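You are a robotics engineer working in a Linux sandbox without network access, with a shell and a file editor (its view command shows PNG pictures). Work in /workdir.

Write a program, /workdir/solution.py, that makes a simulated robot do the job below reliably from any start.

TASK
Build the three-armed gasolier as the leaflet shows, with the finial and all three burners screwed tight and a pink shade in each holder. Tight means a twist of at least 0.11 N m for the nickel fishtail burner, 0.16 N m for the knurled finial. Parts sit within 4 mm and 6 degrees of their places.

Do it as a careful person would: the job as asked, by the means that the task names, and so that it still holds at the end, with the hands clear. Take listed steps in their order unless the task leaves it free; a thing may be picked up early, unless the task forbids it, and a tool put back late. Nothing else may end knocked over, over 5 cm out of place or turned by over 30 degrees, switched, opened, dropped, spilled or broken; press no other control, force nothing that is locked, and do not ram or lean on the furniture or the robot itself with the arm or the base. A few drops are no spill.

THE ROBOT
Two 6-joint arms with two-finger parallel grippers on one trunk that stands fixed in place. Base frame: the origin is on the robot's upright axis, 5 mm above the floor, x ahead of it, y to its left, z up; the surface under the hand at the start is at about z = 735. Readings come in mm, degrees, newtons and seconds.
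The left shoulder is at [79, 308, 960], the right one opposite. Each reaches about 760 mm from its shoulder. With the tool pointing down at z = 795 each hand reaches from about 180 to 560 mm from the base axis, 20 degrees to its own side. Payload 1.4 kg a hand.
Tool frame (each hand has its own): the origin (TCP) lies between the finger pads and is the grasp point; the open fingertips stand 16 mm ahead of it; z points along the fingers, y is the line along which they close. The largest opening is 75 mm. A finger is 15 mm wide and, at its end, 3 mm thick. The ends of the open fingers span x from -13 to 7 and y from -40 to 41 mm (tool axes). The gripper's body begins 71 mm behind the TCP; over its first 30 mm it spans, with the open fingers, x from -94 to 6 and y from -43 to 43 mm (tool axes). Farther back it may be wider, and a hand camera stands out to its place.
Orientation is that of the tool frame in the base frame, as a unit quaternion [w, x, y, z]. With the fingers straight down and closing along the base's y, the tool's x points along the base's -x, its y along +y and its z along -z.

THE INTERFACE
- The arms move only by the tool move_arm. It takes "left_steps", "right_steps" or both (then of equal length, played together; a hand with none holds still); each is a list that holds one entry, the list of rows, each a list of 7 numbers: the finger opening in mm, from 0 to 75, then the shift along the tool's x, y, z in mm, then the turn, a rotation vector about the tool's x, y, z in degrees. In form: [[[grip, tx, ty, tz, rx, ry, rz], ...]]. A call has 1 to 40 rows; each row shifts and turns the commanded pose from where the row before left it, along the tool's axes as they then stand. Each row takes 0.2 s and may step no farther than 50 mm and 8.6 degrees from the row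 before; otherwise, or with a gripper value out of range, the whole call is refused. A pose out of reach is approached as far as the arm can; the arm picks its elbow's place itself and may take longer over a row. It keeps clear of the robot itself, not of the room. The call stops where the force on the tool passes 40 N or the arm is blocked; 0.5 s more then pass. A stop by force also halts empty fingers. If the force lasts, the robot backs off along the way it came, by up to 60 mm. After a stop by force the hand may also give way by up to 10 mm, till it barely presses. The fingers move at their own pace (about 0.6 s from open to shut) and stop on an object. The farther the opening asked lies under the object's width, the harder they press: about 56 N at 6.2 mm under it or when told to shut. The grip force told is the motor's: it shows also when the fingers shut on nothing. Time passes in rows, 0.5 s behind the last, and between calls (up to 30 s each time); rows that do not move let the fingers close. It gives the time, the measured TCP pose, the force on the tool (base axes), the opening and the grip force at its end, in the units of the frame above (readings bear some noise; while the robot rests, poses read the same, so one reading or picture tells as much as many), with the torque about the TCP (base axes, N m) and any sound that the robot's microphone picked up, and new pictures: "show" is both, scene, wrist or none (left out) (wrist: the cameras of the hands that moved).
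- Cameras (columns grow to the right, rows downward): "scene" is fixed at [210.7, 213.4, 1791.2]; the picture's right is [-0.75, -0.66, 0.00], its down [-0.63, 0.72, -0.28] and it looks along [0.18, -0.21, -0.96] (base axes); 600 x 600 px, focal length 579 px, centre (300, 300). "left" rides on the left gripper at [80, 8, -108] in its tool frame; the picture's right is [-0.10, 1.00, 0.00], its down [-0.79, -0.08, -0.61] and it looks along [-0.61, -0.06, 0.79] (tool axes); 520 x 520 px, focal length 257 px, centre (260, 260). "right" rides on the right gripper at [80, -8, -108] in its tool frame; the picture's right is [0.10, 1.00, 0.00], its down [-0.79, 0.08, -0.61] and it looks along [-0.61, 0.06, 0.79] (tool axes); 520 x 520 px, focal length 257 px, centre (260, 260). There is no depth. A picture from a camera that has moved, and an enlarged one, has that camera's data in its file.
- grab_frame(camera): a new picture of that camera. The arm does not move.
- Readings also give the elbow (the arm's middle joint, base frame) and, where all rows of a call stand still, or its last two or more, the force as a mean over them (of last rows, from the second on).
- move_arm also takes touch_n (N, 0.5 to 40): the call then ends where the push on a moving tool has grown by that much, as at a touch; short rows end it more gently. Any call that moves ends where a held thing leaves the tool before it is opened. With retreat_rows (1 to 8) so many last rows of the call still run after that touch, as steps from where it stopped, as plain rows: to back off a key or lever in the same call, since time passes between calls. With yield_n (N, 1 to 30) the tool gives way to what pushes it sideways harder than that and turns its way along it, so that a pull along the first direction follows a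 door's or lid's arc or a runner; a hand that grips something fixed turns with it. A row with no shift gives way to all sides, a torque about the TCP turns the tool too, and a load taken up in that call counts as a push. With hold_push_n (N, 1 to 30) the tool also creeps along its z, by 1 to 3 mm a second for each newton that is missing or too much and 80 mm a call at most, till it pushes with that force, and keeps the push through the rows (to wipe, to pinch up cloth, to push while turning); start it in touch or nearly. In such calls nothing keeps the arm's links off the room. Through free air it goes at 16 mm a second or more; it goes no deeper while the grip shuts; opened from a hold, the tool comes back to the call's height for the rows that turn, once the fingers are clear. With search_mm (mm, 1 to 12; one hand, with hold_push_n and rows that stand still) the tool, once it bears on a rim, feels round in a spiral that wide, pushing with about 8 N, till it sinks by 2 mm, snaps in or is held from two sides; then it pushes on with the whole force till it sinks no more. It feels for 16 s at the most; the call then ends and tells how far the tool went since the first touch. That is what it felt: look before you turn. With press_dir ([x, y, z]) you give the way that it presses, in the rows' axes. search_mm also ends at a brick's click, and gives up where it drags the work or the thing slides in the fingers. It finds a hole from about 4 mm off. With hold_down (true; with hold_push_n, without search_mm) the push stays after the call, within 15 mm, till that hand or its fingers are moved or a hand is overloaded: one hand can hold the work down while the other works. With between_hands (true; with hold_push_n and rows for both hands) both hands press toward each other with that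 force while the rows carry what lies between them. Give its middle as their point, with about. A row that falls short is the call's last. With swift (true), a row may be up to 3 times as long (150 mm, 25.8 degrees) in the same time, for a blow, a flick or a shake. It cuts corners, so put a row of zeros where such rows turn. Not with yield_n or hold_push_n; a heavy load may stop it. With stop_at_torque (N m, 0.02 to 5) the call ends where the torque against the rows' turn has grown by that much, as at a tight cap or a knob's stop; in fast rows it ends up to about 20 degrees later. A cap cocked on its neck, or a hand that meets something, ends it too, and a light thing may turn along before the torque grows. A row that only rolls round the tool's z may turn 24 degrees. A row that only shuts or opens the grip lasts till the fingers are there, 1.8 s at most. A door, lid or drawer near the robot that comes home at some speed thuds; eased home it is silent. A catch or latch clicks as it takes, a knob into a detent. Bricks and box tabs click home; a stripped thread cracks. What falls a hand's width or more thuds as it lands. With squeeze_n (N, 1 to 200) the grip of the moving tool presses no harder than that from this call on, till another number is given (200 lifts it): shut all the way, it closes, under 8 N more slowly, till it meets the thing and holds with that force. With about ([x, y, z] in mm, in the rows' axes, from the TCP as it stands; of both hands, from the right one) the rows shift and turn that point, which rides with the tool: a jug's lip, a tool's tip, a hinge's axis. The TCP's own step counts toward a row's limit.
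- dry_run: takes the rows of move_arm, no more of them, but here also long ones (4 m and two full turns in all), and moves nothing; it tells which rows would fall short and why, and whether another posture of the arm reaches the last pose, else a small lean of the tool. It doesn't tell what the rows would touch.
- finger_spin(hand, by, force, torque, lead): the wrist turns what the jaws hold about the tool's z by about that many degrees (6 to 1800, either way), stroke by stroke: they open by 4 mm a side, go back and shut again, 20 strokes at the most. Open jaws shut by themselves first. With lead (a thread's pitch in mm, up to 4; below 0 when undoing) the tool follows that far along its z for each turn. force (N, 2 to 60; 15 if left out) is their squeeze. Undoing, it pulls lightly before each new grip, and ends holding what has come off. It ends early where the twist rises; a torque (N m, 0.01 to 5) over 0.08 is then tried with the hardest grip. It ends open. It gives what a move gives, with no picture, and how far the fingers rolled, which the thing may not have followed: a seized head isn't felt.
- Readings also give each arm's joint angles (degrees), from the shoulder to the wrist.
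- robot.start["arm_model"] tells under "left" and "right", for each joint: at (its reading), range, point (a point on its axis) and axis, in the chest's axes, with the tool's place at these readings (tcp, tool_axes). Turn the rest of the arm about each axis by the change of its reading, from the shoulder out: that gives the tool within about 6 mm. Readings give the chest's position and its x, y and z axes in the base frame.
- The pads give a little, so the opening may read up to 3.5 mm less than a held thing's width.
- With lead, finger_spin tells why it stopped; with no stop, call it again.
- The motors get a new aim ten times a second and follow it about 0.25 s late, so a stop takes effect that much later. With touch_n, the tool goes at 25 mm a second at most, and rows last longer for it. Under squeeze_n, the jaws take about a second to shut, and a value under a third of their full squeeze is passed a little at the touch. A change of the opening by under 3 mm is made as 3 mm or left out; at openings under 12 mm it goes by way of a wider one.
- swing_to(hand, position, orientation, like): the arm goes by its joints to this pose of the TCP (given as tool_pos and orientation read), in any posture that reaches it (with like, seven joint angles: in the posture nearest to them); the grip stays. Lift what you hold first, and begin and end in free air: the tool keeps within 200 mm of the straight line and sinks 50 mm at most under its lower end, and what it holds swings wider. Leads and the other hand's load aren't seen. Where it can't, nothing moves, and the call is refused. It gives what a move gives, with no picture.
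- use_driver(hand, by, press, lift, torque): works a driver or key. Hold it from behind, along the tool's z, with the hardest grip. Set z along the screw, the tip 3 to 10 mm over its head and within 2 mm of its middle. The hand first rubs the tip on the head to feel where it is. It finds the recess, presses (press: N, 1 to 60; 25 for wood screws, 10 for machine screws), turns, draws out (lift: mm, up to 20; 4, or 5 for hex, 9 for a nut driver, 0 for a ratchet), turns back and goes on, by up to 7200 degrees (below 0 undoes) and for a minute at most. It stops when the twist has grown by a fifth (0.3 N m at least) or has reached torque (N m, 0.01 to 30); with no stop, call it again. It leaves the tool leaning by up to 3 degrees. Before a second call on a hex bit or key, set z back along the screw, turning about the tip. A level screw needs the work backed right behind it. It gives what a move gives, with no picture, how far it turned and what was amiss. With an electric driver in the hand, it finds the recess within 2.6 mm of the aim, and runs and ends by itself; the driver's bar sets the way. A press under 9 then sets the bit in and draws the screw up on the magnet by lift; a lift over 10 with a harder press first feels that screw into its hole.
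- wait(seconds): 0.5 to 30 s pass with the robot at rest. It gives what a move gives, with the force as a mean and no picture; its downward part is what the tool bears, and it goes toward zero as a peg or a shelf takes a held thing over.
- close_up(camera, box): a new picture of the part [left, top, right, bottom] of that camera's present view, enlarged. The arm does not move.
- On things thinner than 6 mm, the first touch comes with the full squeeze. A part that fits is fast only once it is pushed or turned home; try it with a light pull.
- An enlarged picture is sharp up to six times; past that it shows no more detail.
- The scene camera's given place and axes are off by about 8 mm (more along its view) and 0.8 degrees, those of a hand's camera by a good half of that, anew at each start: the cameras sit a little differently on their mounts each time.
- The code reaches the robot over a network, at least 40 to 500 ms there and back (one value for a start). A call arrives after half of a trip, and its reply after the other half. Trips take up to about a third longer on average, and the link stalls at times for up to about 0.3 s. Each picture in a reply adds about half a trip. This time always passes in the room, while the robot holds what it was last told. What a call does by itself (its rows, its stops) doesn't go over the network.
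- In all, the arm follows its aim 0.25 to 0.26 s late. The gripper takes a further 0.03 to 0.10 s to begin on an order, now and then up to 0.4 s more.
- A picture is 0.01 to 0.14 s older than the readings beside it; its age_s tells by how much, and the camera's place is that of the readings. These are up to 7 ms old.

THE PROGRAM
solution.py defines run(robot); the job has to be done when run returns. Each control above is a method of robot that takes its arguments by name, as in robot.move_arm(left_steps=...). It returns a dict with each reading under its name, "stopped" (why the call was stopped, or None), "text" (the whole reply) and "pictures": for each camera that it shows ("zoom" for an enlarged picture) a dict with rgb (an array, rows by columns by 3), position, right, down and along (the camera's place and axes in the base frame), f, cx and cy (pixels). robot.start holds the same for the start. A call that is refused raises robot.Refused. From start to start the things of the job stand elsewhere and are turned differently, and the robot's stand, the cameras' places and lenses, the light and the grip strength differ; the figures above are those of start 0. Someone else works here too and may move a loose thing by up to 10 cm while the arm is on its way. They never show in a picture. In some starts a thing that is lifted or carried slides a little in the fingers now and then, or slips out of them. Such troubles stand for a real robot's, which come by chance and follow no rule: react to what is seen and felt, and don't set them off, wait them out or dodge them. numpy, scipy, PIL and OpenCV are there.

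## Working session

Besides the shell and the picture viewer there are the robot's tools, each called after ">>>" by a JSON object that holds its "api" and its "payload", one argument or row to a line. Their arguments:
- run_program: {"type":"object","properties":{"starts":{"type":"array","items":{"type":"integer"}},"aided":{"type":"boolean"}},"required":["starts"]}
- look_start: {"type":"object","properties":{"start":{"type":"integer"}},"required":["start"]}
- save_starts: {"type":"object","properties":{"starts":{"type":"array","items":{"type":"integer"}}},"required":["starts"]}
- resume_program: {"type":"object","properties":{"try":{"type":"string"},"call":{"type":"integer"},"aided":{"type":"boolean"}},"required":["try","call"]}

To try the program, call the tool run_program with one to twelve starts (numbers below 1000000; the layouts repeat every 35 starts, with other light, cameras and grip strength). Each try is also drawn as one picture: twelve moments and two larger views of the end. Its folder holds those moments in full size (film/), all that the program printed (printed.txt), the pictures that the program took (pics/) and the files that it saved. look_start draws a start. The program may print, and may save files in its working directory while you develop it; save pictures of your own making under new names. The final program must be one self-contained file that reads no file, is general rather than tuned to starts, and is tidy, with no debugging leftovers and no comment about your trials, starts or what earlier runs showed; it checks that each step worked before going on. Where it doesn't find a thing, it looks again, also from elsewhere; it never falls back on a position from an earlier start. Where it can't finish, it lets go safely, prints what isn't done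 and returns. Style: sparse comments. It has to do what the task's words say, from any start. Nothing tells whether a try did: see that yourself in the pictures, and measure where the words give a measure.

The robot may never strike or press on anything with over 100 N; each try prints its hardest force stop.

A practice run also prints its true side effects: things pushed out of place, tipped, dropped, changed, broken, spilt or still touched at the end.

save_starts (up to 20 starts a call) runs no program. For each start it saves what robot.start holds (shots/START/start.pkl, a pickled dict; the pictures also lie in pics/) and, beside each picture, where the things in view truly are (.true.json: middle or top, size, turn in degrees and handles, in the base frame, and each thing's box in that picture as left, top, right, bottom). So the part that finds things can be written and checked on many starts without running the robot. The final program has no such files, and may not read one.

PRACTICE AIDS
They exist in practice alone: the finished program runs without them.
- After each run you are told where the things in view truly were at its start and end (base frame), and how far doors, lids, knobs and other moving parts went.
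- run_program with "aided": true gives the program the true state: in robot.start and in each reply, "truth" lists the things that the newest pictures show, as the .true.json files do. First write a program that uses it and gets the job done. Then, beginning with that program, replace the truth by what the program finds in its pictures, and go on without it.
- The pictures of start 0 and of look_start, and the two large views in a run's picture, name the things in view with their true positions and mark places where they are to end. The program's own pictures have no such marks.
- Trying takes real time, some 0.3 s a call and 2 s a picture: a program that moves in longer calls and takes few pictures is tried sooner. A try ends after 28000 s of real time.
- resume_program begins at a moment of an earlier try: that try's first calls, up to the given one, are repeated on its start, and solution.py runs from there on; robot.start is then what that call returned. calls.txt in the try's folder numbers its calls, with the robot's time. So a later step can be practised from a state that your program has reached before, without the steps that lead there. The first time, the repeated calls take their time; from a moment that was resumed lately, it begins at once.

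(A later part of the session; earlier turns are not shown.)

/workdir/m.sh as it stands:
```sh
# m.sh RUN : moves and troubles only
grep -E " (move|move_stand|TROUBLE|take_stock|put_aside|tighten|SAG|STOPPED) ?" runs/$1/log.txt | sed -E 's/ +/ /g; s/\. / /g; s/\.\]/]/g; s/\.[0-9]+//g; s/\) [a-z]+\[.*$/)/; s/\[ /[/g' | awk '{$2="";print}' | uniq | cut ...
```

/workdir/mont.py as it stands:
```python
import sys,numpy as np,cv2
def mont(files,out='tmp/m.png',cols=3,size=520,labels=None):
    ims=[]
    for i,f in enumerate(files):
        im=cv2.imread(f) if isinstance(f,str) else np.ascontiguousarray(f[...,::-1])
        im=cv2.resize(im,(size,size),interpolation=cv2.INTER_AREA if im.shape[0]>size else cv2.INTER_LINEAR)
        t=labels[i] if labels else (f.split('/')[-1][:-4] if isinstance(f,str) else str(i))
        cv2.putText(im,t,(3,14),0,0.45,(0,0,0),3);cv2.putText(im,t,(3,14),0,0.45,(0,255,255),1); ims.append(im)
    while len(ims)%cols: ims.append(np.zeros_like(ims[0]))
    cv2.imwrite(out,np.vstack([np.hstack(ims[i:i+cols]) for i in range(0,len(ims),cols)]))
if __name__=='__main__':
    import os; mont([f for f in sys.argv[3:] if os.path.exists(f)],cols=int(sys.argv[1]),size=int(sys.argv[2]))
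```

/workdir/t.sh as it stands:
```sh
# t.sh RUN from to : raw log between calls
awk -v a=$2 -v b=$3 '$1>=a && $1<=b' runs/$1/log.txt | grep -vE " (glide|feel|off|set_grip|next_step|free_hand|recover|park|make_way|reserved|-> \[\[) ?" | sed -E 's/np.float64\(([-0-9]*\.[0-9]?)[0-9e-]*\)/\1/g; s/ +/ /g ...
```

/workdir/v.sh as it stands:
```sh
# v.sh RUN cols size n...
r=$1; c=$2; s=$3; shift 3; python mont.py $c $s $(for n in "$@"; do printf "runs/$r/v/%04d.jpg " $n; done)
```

View /workdir/runs/028_start221/film.png

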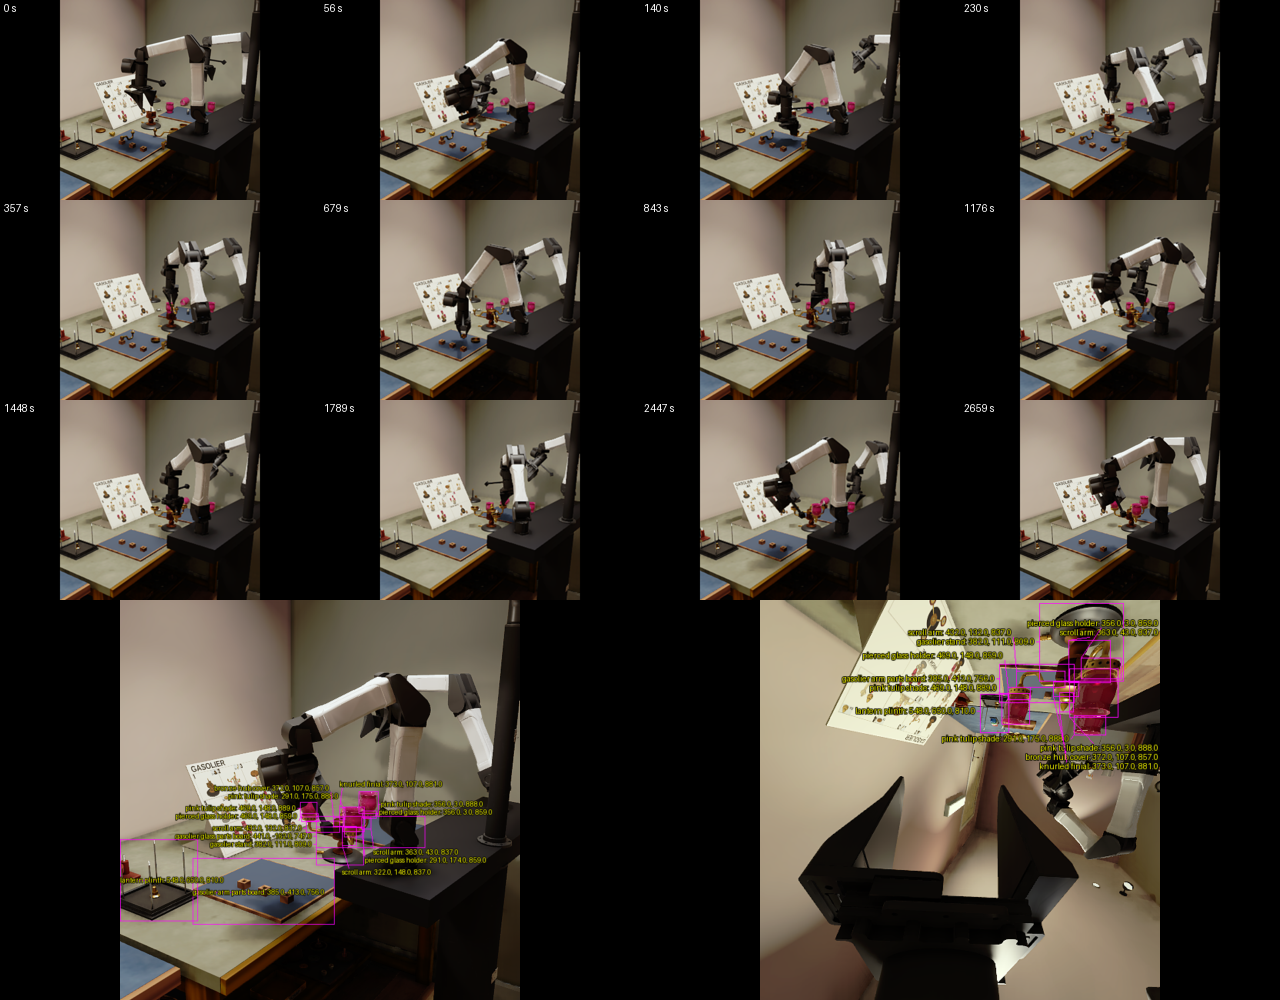

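```bash
cd /workdir && grep -h "heard" runs/028_*/log.txt | cut -c1-100; for r in 221 224 227; do echo == $r; sh m.sh 028_start$r 90; done
```

```text
== 221
2  take_stock
16  move burner[515 59 747] (right g(90,20,2) [316 -92 756]/88 False 13) None
49  move holder[330 36 745] (left g(0,51,0) [307 335 746]/0 False 8) None
79  move holder[328 136 745] (right g(-10,51,0) [336 -143 746]/0 False 9) None
108  move_stand [373 104 738]/0
114  TROUBLE the stand has moved
114  move_stand [373 104 738]/0
130  STOPPED stopped in row 15 (left hand): the held thing left the tool; the commanded po
131  TROUBLE stopped in row 15 (left hand): the held thing left the tool; the commanded po
135  move_stand [373 104 738]/0
158  move arm[326 254 769] (left g(0,14,0) [356 117 805]/0 True 4)
192  move arm[242 326 769] (left g(-10,14,0) [370 86 805]/0 True 4)
223  move arm[429 420 772] (left g(0,14,0) [391 114 805]/0 True 4)
263  move cover[663 409 744] (left g(40,58,1) [372 106 844]/0 True 10)
272  TROUBLE the cover has moved
273  move cover[663 409 744] (left g(45,58,1) [372 106 844]/0 True 13)
316  move finial[564 412 750] (left g(110,24,0) [327 411 758]/90 False 12)
348  move finial[340 405 761] (left g(60,24,0) [372 106 859]/0 True 7)
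378  tighten finial[372 106 859]
474  move holder[308 335 755] (left g(0,51,0) [288 169 847]/1 True 4)
508  move holder[338 -138 754] (right g(10,51,0) [358 1 847]/1 True 4)
515  SAG right [0 -8 -9 10 1 0]
549  move holder[362 -221 754] (left g(40,51,0) [469 145 847]/1 True 5)
586  move burner[311 -71 757] (left g(-70,20,0) [357 347 756]/88 False 12)
602  STOPPED stopped in row 7 (left hand): the held thing left the tool; the commanded pos
603  TROUBLE stopped in row 7 (left hand): the held thing left the tool; the commanded pos
607  move burner[426 -165 766] (right g(30,20,0) [288 169 850]/1 True 5)
622  SAG right [6 -6 6 -1 -6 6]
649  tighten burner[288 169 850]
717  move burner[311 -89 760] (left g(-40,20,2) [357 1 850]/1 True 8)
720  TROUBLE no room to grip the burner
721  move burner[312 -90 757] (left g(-50,20,2) [357 1 850]/1 True 12)
755  tighten burner[358 2 850]
829  move shade[549 -117 781] (right g(-10,57,0) [332 -106 747]/0 False 9)
836  SAG right [-0 9 -1 -7 10 0]
839  SAG right [-0 0 -0 -14 17 0]
842  SAG right [-1 2 -1 -12 14 -0]
844  TROUBLE the shade has moved
845  move burner[640 -115 747] (right g(-60,20,2) [340 -204 756]/88 False 17)
850  TROUBLE no room to grip the burner
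850  move shade[547 -119 781] (right g(20,57,0) [330 -96 747]/0 False 10)
852  TROUBLE the shade is not where it was
853  move shade[546 -120 782] (left g(50,57,0) [356 327 747]/0 False 10)
887  move burner[639 -114 748] (right g(0,37,3) [310 -164 756]/88 False 17)
898  SAG right [0 3 -13 21 -0 -0]
917  take_stock
924  move burner[323 -175 757] (right g(60,20,0) [469 147 851]/1 True 7)
958  tighten burner[470 146 851]
1036  move shade[359 325 781] (left g(0,57,0) [291 173 850]/1 True 4)
1068  move shade[347 -346 772] (right g(-10,57,0) [355 2 850]/1 True 4)
1105  move shade[588 -362 766] (right g(-90,57,0) [355 -129 767]/76 False 11)
1131  move shade[335 -107 776] (left g(-40,57,0) [468 147 851]/1 True 5)
== 224
2  take_stock
20  move shade[425 31 761] (left g(-50,57,0) [398 395 739]/0 False 11) None
47  move holder[286 98 739] (left g(0,51,0) [314 -67 740]/0 False 8) None
76  move_stand [373 95 730]/0
99  move arm[307 226 757] (left g(10,22,5) [366 106 799]/0 True 9)
131  move arm[322 437 766] (left g(10,14,0) [376 73 799]/0 True 5)
166  move arm[732 388 756] (left g(50,22,5) [400 98 799 ]/0 True 10)
188  STOPPED stopped in row 5 (left hand): the held thing left the tool; the commanded pos
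189  TROUBLE stopped in row 5 (left hand): the held thing left the tool; the commanded pos
193  take_stock
206  move arm[680 382 738] (left g(-40,22,5) [443 337 740]/3 False 19)
238  move arm[447 339 766] (left g(-10,14,0) [401 98 799 ]/0 True 8)
272  move cover[366 299 747] (left g(0,58,0) [381 92 837]/0 True 4)
306  move finial[503 232 743] (left g(100,24,0) [256 -128 752]/90 False 12)
331  move finial[256 -150 751] (right g(-60,24,2) [381 93 853]/0 True 9)
338  SAG right [-4 2 -2 -2 -1 -10]
366  tighten finial[381 93 853]
439  STOPPED stopped in row 22 (left hand): the held thing left the tool; the commanded po
440  TROUBLE stopped in row 22 (left hand): the held thing left the tool; the commanded po
460  move holder[315 -65 749] (left g(0,51,0) [306 171 841]/1 True 4)
494  move holder[239 -59 749] (left g(-10,51,0) [345 -7 840]/1 True 4)
529  move holder[229 -353 740] (right g(-20,51,0) [309 -89 741]/0 False 8)
534  SAG right [-8 -5 7 -6 5 -6]
557  move holder[309 -91 749] (left g(-10,51,0) [480 115 841]/1 True 4)
577  STOPPED stopped in row 7 (left hand): the held thing left the tool; the commanded pos
578  TROUBLE stopped in row 7 (left hand): the held thing left the tool; the commanded pos
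582  take_stock
598  move holder[318 -117 749] (left g(20,51,0) [480 115 841]/2 True 5)
635  move burner[537 -22 741] (right g(-90,20,2) [364 -233 750]/88 False 15)
642  SAG right [-1 -4 -15 3 -0 -0]
667  move burner[341 -145 760] (left g(0,20,0) [306 170 844]/1 True 5)
699  tighten burner[306 170 844]
768  move burner[267 -207 751] (right g(-110,20,0) [329 -151 750]/88 False 12)
793  move burner[318 -139 751] (right g(70,20,0) [344 -7 845]/1 True 7)
828  tighten burner[345 -7 845]
895  move burner[365 -252 751] (right g(60,20,0) [480 116 845]/1 True 6)
934  tighten burner[481 113 844]
999  move shade[399 395 775] (left g(0,57,0) [311 175 844]/1 True 4)
1033  move shade[547 -178 766] (right g(-10,57,0) [340 -5 845 ]/1 True 4)
1071  move shade[571 -273 760] (right g(110,57,0) [341 -348 752]/76 False 11)
1102  move shade[367 -327 760] (right g(50,57,0) [481 111 844]/1 True 5)
== 227
2  take_stock
26  move_stand [419 193 740]/0
50  move arm[375 404 775] (left g(0,14,0) [436 202 808]/0 True 4)
93  move arm[196 403 783] (left g(-10,22,5) [402 195 808]/0 True 9)
109  TROUBLE no clear way for the left hand
114  put_aside left arm[203 404 825]
115  STOPPED stopped in row 7 (left hand): the held thing left the tool; the commanded pos
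116  TROUBLE stopped in row 7 (left hand): the held thing left the tool; the commanded pos
120  move arm[301 517 772] (left g(30,14,0) [402 195 808]/0 True 5)
158  move arm[222 312 757] (right g(-40,22,5) [407 -246 751 ]/3 False 19)
163  SAG right [1 -8 10 -9 3 -4]
176  TROUBLE no clear way for the right hand
179  put_aside right arm[218 297 792]
191  move arm[251 308 759] (left g(-80,22,5) [208 335 755 ]/80 False 35)
224  move arm[254 309 759] (left g(-10,9,4) [208 335 754]/80 False 38)
254  move arm[255 308 760] (left g(110,22,5) [208 336 754]/80 False 39)
298  put_aside left arm[255 314 797]
311  take_stock
325  move arm[254 309 760] (left g(-100,22,5) [207 335 755 ]/80 False 40)
354  move arm[253 309 760] (right g(-40,22,5) [407 -246 750]/3 False 25)
385  move arm[406 -248 778] (right g(50,14,0) [424 169 808]/0 True 10)
420  move cover[471 398 756] (left g(0,58,0) [419 188 847]/0 True 4)
455  move finial[293 397 763] (left g(60,24,0) [419 188 862]/0 True 6)
493  tighten finial[420 189 863]
572  STOPPED stopped in row 17 (left hand): the held thing left the tool; the commanded po
573  TROUBLE stopped in row 17 (left hand): the held thing left the tool; the commanded po
591  move holder[292 91 749] (left g(0,51,0) [497 259 850]/1 True 4)
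629  move holder[535 -76 753] (right g(50,51,0) [318 221 849]/2 True 5)
666  move holder[503 -393 749] (right g(-20,51,0) [441 86 850]/1 True 4)
693  SAG right [-0 -9 -7 2 -7 2]
706  move burner[370 -62 759] (right g(70,20,0) [497 259 853]/1 True 7)
724  TROUBLE no room to leave the burner
729  put_aside right burner[364 -65 819]
733  TROUBLE no room to leave the burner
737  put_aside right burner[261 -9 812]
749  move burner[256 43 751] (left g(70,20,0) [494 264 853]/1 True 6)
786  tighten burner[497 260 853]
859  move burner[375 -174 769] (left g(30,20,0) [318 220 853]/1 True 5)
891  tighten burner[318 219 854]
948  STOPPED stopped in row 22 (left hand): the held thing left the tool; the commanded po
949  TROUBLE stopped in row 22 (left hand): the held thing left the tool; the commanded po
964  move burner[329 -351 751] (right g(-90,20,0) [359 -374 751 ]/88 False 11)
994  move burner[358 -357 752] (right g(70,20,0) [439 86 854]/1 True 7)
1009  SAG right [0 -8 -2 -13 1 -10]
1024  tighten burner[439 86 854]
1091  move shade[624 -137 775] (right g(30,57,0) [254 55 741]/0 False 9)
1119  move shade[255 56 776] (left g(-10,57,0) [501 251 853]/1 True 4)
1159  move shade[272 -196 785] (left g(20,57,0) [319 230 854]/1 True 4)
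1199  move shade[457 -197 785] (right g(30,57,0) [432 84 854]/1 True 5)
```

```bash
cd /workdir && sh t.sh 028_start227 93 116 130; sh t.sh 028_start227 170 191 130; sh t.sh 028_start227 716 738 130;  sh v.sh 028_start227 4 380 97 107 118 174 189 222 296 720
```

```text
93  scene x5.6 0.1s sta
93  SEATED arm [0.2 0.6 2.3] True <476 228 836 y42 t2>
93  -> True
93  -> (left g(-10,22,5.0) [402.6 195.3 808.8]/0 True 9.23)
93  move arm[196 403 783] (left g(-10,22,5.0) [402.6 195.3 808.8]/0 True 9.23) arm[403 195 809]
93  pick arm[196 403 783] left g(-10,22,5.0) (0.62 [230.9 387.2 808.3]/13 42.00 [0 0 1])
93  take left arm[196 403 783] g(-10,22,5.0) (0.62 [230.9 387.2 808.3]/13 42.00 [0 0 1])
93  reach_for left arm[196 403 783] [230.9 387.2 808.3]/13 42.00 [0 0 1]
93  travel left [230.9 387.2 848.3]/13 42.00
94  check_on left arm[196 403 783]
95  left x1.1 0.7s arm(6) cov
96  left x2.7 0.5s arm(2) fin
97  right x6.1 0.2s arm(3) arm fin
98  scene x5.8 0.1s arm fin
98  -> True
100  left x2.5 0.1s arm fin
102  left x2.1 0.4s arm
104  left x2.1 0.1s arm
105  rise left way=[0 0 1]
107  left x2.1 0.2s arm(10)
108  right x6.1 0.2s arm fin
109  scene x5.8 0.1s arm fin
109  insert left arm[202 403 798] arm[403 196 809]
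109  carry left arm[202 403 798] [402.7 195.6 808.9]/0 49.00 arm[403 196 809]
109  travel left [318.6 218.1 910.5]/17
109  TROUBLE no clear way for the left hand
110  rise left 30
112  left x2.3 0.1s arm fin
113  right x6.1 0.1s arm arm fin
114  scene x5.8 0.1s arm fin
114  put_aside left arm[203 404 825]
114  set_down left arm[203 404 825] [206.9 308.6 750.4]/3
114  carry left arm[203 404 825] [206.9 308.6 750.4]/3
114  travel left [252.3 312.2 840.7]/19
115  STOPPED stopped in row 7 (left hand): the held thing left the tool; the commanded pose is now the measured one
115  HELD BACK [1.2 1.3 0.5 0.7 0.2 3 ] []
115  aim_afresh left
116  TROUBLE stopped in row 7 (left hand): the held thing left the tool; the commanded pose is now the measured one
171  right x2.2 0.1s arm fin
173  right x2.3 0.3s arm fin
174  rise right way=[0 0 1]
176  right x2.3 0.1s arm fin
176  set_down right arm[219 305 780] [ 407.4 -246.8 751 ]/3
176  carry right arm[219 305 780] [ 407.4 -246.8 751 ]/3
176  travel right [ 363.3 -252.8 838.3]/41
176  TROUBLE no clear way for the right hand
177  rise right 30
179  right x2.3 0.1s arm fin
179  put_aside right arm[218 297 792]
179  set_down right arm[218 297 792] [208.2 335.4 755.3]/80
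179  carry right arm[218 297 792] [208.2 335.4 755.3]/80
179  travel right [294 287.7 809.9]/39
180  -> (5.27 [294 287.7 769.9]/39 42.00 [0 0 1])
181  right x1.3 0.2s arm(4)
182  right x2.2 0.1s arm
183  scene x5.8 0.1s arm(2) fin
186  let_go right arm[253 306 761] 42.00
187  rise right
188  check_on right arm[252 308 760]
189  right x1.0 0.8s arm(2) arm cov fin
190  right x2.3 0.3s arm fin
191  scene x5.8 0.1s arm fin
191  -> True
191  -> (left g(-80,22,5.0) [208.8 335.9 755 ]/80 False 35.80)
191  move arm[251 308 759] (left g(-80,22,5.0) [208.8 335.9 755 ]/80 False 35.80) arm[427 170 809]
191  pick arm[251 308 759] left g(-80,22,5.0) (0.59 [290.9 295.3 771.9]/3 42.00 [0 0 1])
191  take left arm[251 308 759] g(-80,22,5.0) (0.59 [290.9 295.3 771.9]/3 42.00 [0 0 1])
191  reach_for left arm[251 308 759] [290.9 295.3 771.9]/3 42.00 [0 0 1]
191  face right [422.2 190 858.6] 586.15 <function Rig.park.<locals>.cost at 0x7fc19c71ff60> 170
191  travel right [ 330.5 -285.4 967.7]/55 75
717  right x2.3 0.1s bur
719  right x2.3 0.1s bur
720  rise right way=[0 0 1]
722  right x2.3 0.1s bur bur
723  left x6.1 0.2s bur bur sha hol(7)
724  scene x5.8 0.1s bur
724  insert right burner[366 -64 795] burner[497 262 853]
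724  carry right burner[366 -64 795] [496.9 261.6 853.4]/1 34.85 burner[497 262 853]
724  TROUBLE no room to leave the burner
725  rise right 30
727  right x2.3 0.1s bur bur
728  left x6.1 1.1s bur bur sha(7) hol
729  scene x5.8 0.1s bur bur
729  put_aside right burner[364 -65 819]
729  set_down right burner[364 -65 819] [247.6 8.9 751 ]/88
729  carry right burner[364 -65 819] [247.6 8.9 751 ]/88
729  travel right [264.5 -8.1 801.3]/19
730  -> (0.64 [264.5 -8.1 761.3]/19 39.70 [0 0 1])
731  right x1.0 0.5s bur sha bur+new
732  right x2.3 0.1s bur bur(3)
733  scene x5.8 0.1s bur
733  TROUBLE no room to leave the burner
734  rise right 30
736  right x2.3 0.1s bur
737  scene x5.8 0.1s bur
737  put_aside right burner[261 -9 812]
737  set_down right burner[261 -9 812] [242.5 56.6 750.9]/88
737  carry right burner[261 -9 812] [242.5 56.6 750.9]/88
737  travel right [259.2 39.8 801.4]/18
738  -> (1.12 [259.2 39.8 761.4]/18 39.70 [0 0 1])
```

View /workdir/tmp/m.png

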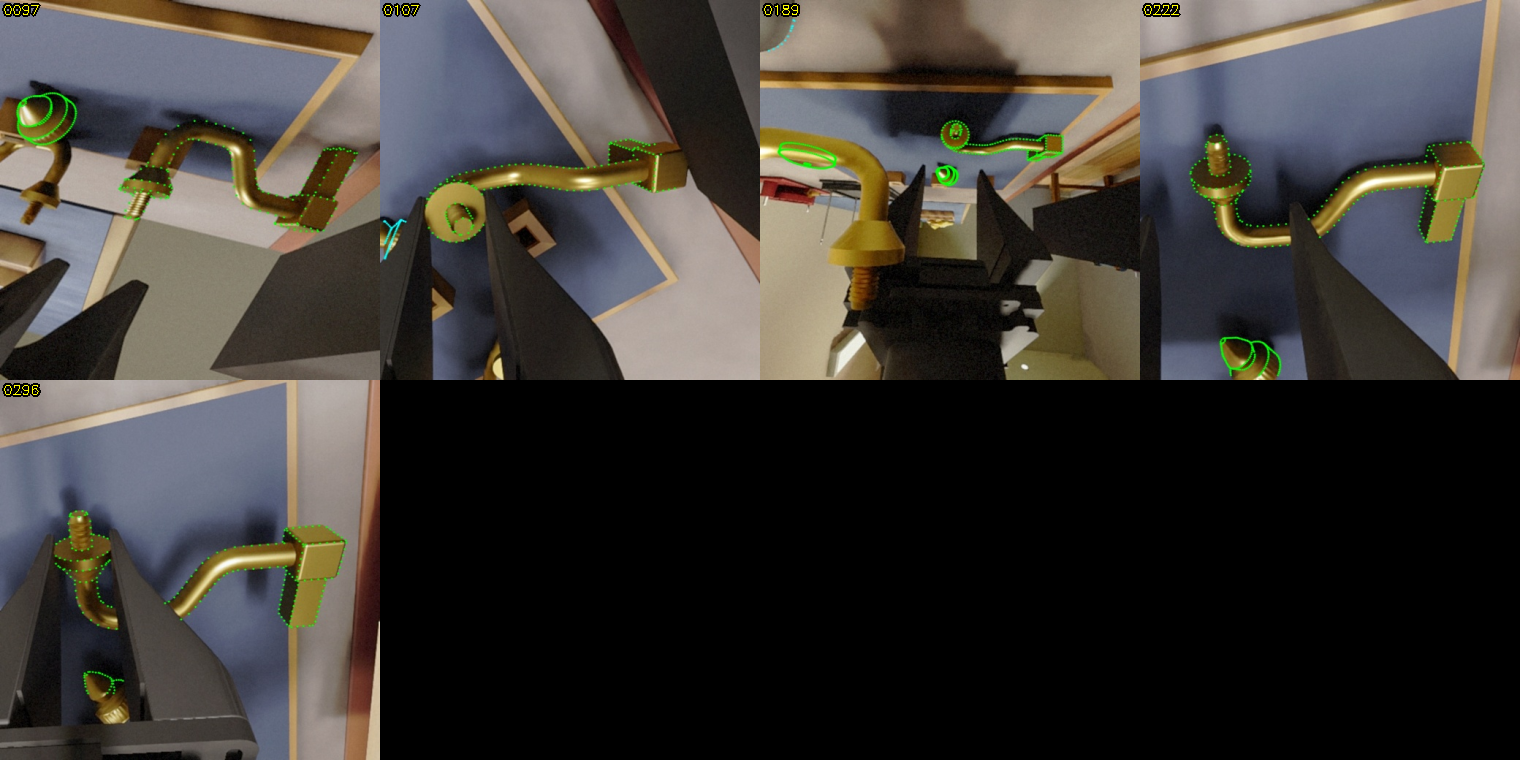

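```bash
cd /workdir && wc -l src/*.py && cat src/task.py
```

```text
   117 src/dev.py
    55 src/dev0.py
    25 src/e1.py
     9 src/e10.py
    25 src/e11.py
    11 src/e12.py
    13 src/e13.py
     9 src/e2.py
    16 src/e3.py
    57 src/e4.py
    29 src/e5.py
    28 src/e6.py
    12 src/e7.py
    21 src/e8.py
    24 src/e9.py
     7 src/full.py
    20 src/head.py
   107 src/kin.py
   347 src/motion.py
   122 src/parts.py
    46 src/parts0.py
   278 src/plan.py
   178 src/shapes.py
   292 src/skills.py
   259 src/task.py
   144 src/vision.py
   847 src/weights.py
   748 src/world.py
  3846 total


# ---- The job.

class Job(Fitter):
    def __init__(self, robot):
        super().__init__(robot)
        self.seats, self.shunned, self.site, self.ready = [], [], None, False

    def ghosts(self, seats):
        """The parts of these seats, as they will stand."""
        shift = self.site @ inv(self.world.one('stand').T)
        return [Thing(seat.kind, shift @ seat.T) for seat in seats] + [Thing('stand', self.site)]

    def reserved(self):
        """Points that mark the room for the gasolier, and the stand's way to it."""
        ring, site = spins(15)[:, :3, 0], self.site[:3, 3]
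        way = np.linspace(self.world.one('stand').T[:3, 3], site, 12)
        points = [apply(t.T, t.shape.skin(20)) for t in self.ghosts(self.seats)] + [site + r * ring for r in (40, 112)]
        return np.vstack(points + [point + 78 * ring for point in way])

    def seat_for(self, part):
        return next((s for s in self.seats if s.kind == part.kind and not s.part), None)

    def plan(self, part, seat=None, keep_off=()):
        """The next move of a part toward a seat; without one, to a free spot."""
        seat, aside = seat or self.seat_for(part), not seat
        return seat and next_step(self.world, part, seat, np.vstack([self.reserved(), *keep_off]), self.shunned, aside)

    def tries(self, part):
        return sum(tried is part for _, tried, _ in self.shunned)

    def in_the_way(self, part):
        """Whether a part lies on the stand's way, or would be hard to take once the gasolier has grown."""
        world, stand = self.world, self.world.one('stand')
        apart = cdist(apply(part.T, part.shape.skin(10))[:, :2], np.linspace(stand.place, self.site[:3, 3], 20)[:, :2])
        if apart.min() < 88 and miss(stand, self.site)[[0, 2]].max() > 10:
            return True
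        if part.kind == 'arm' or apart[:, -1].min() > 320:
            return False
        later = copy(world)
        last = max(i for i, seat in enumerate(self.seats) if seat.kind == part.kind)
        later.things = world.all(*FIXTURES) + [part] + self.ghosts(self.seats[:last])
        seat = Seat(part.kind, None, self.ghosts(self.seats)[last].T, self.seats[last].depth)
        return apart[:, -1].min() < 122 or not next_step(later, part, seat, self.reserved(), [])

    def unblock(self, part, within=0):
        """Moves a neighbour that hinders the taking of a part, or is within so many mm. Tells whether there was one."""
        def ways(without):
            return sum(np.isfinite(choice.cost) for hand in self.hands
                       for choice in choices(self.world, hand, part.kind, part.T, ignore=without))

        near = {t for t in self.world.loose() if t is not part and np.linalg.norm(t.place - part.place) < 220}
        all_together = ways(near) - ways([])
        gains = {t: ways([t]) - ways(near - {t}) + all_together + max(within - np.linalg.norm(t.place - part.place), 0)
                 for t in near}
        for other in sorted(near, key=gains.get, reverse=True):
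            step = gains[other] > 0 and self.plan(other, None, [part.place + 120 * spins(15)[:, :3, 0], [part.place, other.place]])
            if step:
                self.move(other, step)
                return True
        return False

    def fetch(self, part, among):
        """Brings a part from where it is hard to take to an easier place. Tells whether a way was found."""
        hand, grasp, choice = awkward_grasp(self.world, part, among) or (None, None, None)
        if hand and grasp.width:
            self.pick(part, hand, grasp, choice)
            self.put_aside(hand, part)
        elif hand:
            self.drag(part, hand, choice)
        return bool(hand)

    def advance(self, part, seat=None):
        """Moves a part toward a seat, or aside, or else makes room round it. Tells whether any of these could be done."""
        step, tries = self.plan(part, seat), self.tries(part)
        if (not step or tries > 2) and self.unblock(part):
            return True
        if not step or tries % 5 == 4:
            self.shunned.append((None, part, None))
            if (tries % 3 != 2 and self.fetch(part, grasps(part.kind)) or self.unblock(part, 150)
                    or not step and self.fetch(part, hooks(part))):
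                return True
        if step:
            self.move(part, step, seat)
        return bool(step)

    def prepare(self):
        """Stands the stand within easy reach, with room round it."""
        world, stand = self.world, self.world.one('stand')
        if self.site is None:
            self.site = stand.T if any(seat.part for seat in self.seats) else stand_site(world, self.seats)
        for part in sorted(world.loose(), key=lambda part: -part.place[2]):
            if self.seat_for(part) and self.tries(part) < 5 and self.in_the_way(part) and self.advance(part):
                return
        if miss(stand, self.site)[[0, 2]].max() > 14 and self.tries(stand) < 3:
            self.shunned.append((None, stand, None))
            self.move_stand(stand.nearest(self.site))
        self.site, self.ready = stand.T, True

    def move(self, part, step, seat=None):
        hand = step.hand
        self.shunned.append((hand, part, step.grasp))
        self.pick(part, hand, step.grasp, choices(self.world, hand, part.kind, part.T, [step.grasp])[0])
        if not step.last:
            return self.set_down(hand, part, step.goal)
        width = self.insert(hand, part, seat)
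        self.let_go(hand, part, width, seat.parent)
        self.mount(seat, part)
        self.rise(hand)
        seat.done = self.verify(seat) and seat.kind not in SCREWED

    def mount(self, seat, part):
        """Notes which part is on a seat, or that none is. Further seats ride on it."""
        for other in self.seats:
            if other.parent is (seat.part or seat):
                other.parent = part or seat
        seat.part, seat.done = part, False

    def tighten(self, seat):
        hand, grasp, T = screw_grasp(self.world, seat)
        self.reach_for(hand, seat.part, T, grasp.width + 12)
        try:
            self.run_down(hand, seat, grasp)
            self.screw_tight(hand, seat, grasp)
        finally:
            self.world.jolt(2)
        self.rise(hand)
        seat.done = self.verify(seat)

    def verify(self, seat):
        """Looks whether a seat's part sits as it should. One that does not counts as loose again."""
        part, before = seat.part, self.world.looks
        self.inspect([part, seat.parent], around=part.place)
        for hand in sorted(self.hands, key=lambda h: np.linalg.norm(h.place - part.place)):
            if part.seen <= before or (abs(miss(part, seat.T)) > (2, 8 if seat.kind in SCREWED else 2, 4)).any():
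                with suppress(Trouble):
                    self.face(hand, part.place, 220)
                    self.inspect([part, seat.parent], around=part.place)
        across, above, turned = miss(part, seat.T)
        log('SEATED', part.kind, miss(part, seat.T), part.seen > before, truth_of(part.kind, part.place))
        there = part.seen > min(before, part.missed) and across < 5
        if there and abs(above) < 3 and turned < 5.5:
            return True
        if not (there and turned < 10 and part.kind in SCREWED) and not any(s.part for s in self.seats if s.parent is part):
            self.mount(seat, None)
            self.lose(part)
        return False

    def lose(self, part):
        """Lets a part count as loose, and doubtful till it is seen again."""
        self.world.attach(part, None)
        self.world.loosen(part, (2, 2, 2, 5, 5, 5))
        self.world.fallen += (part.kind,)
        part.belief, part.searches, part.best_scale, part.match = 0.9, 0, 0.0, 0.0

    def work_on(self, seat):
        """Does the next thing that brings a seat nearer to being done."""
        world = self.world
        stand = world.one('stand')
        known = seat.part or any(part.belief >= 1.3 for part in world.loose(seat.kind))
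        if not known or stand.missed > stand.seen or seat.tries % 6 == 0:
            self.take_stock()
        if self.ready and miss(stand, self.site)[0] > 20:
            self.site, self.ready = None, False
        if not self.ready:
            seat.tries -= 0.75
            return self.prepare()
        for part in world.loose(seat.kind):
            if not seat.part and (abs(miss(part, seat.T)) < (4, 2.5, 4)).all() and part.belief >= 1.3:
                world.attach(part, seat.parent)
                self.mount(seat, part)
        if seat.part:
            if seat.kind not in SCREWED or seat.part.seen < world.looks - 3 or miss(seat.part, seat.T)[0] > 2:
                seat.done = self.verify(seat) and seat.kind not in SCREWED
            return seat.part and seat.kind in SCREWED and self.tighten(seat)
        parts = sorted(world.loose(seat.kind), key=lambda part: np.linalg.norm(part.place - seat.place)
                       - 200 * part.belief + 300 * (self.tries(part) // 4))
        if not any(self.advance(part, seat) for part in parts):
            raise Trouble('no %s can be %s' % (seat.kind, 'reached' if parts else 'found'))

    def put_aside(self, hand, part):
        up = part.T[2, :3] if part.kind == 'arm' else levelled(part.T)[2, :3]
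        turns = sorted(rest_turns(part.kind), key=lambda R: np.linalg.norm(R[2] - up) - 0.9 * R[2, 2])
        for R in turns + [tool_rotation(0) @ part.local[:3, :3]]:
            for spot in free_spots(self.world, part, self.reserved()):
                goals = [resting(part.kind, turn[:3, :3] @ R, spot) for turn in spins(45)]
                costs = [self.room_for(hand, part, goal).cost for goal in goals]
                if np.isfinite(min(costs)):
                    return self.set_down(hand, part, goals[np.argmin(costs)])
        raise Trouble('no place to put the %s down' % part.kind)

    def free_hand(self, hand):
        """Leaves what a hand still holds on the table, and takes the hand clear."""
        world, part = self.world, self.world.held(hand)
        if part:
            self.set_grip(hand, 0)
            if part.kind != 'stand' and hand.width > 2:
                self.rise(hand, 30)
                self.inspect([part])
                return self.put_aside(hand, part)
            self.lose(part)
            world.hints.append((part.kind, np.r_[part.place[:2], world.level + 15]))
        if hand.grip == 0:
            self.set_grip(hand, hand.width + 12)
        if clearance(world, hand, hand.T[None], hand.width)[0] < 12:
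            self.rise(hand)
        if part:
            self.look(hand.name)

    def recover(self):
        for hand in self.hands:
            for _ in range(4):
                with suppress(Trouble):
                    self.free_hand(hand)
                    break

    def review(self):
        for hand in self.hands:
            self.park(hand)
        for seat in self.seats:
            if seat.kind in ('finial', 'shade'):
                seat.done = self.verify(seat)

    def build(self):
        self.wake()
        for hand in self.hands:
            self.aim_afresh(hand)
        self.take_stock()
        if not self.world.one('stand'):
            raise Trouble('the stand is not to be seen')
        self.seats = seats_of(self.world.one('stand'))
        while not all(seat.done for seat in self.seats):
            seat = next(seat for seat in self.seats if not seat.done)
            seat.tries += 1
            if seat.tries > 14:
                raise Trouble('the %s could not be fitted' % seat.kind)
            save(self, 's%d.pkl' % _D['n'])
            try:
                self.work_on(seat)
                self.shunned *= not seat.done
                if all(seat.done for seat in self.seats):
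                    self.review()
            except Trouble as trouble:
                print('Trying again: %s.' % trouble)
                self.recover()


def run(robot):
    job = Job(robot)
    try:
        job.build()
        print('The gasolier is built.')
    except Trouble as trouble:
        print('Giving up: %s. Not done: %s.' % (trouble, ', '.join(s.kind for s in job.seats if not s.done) or 'everything'))
        for hand in job.hands if job.seats else ():
            with suppress(Trouble):
                job.free_hand(hand)
                job.park(hand)
```

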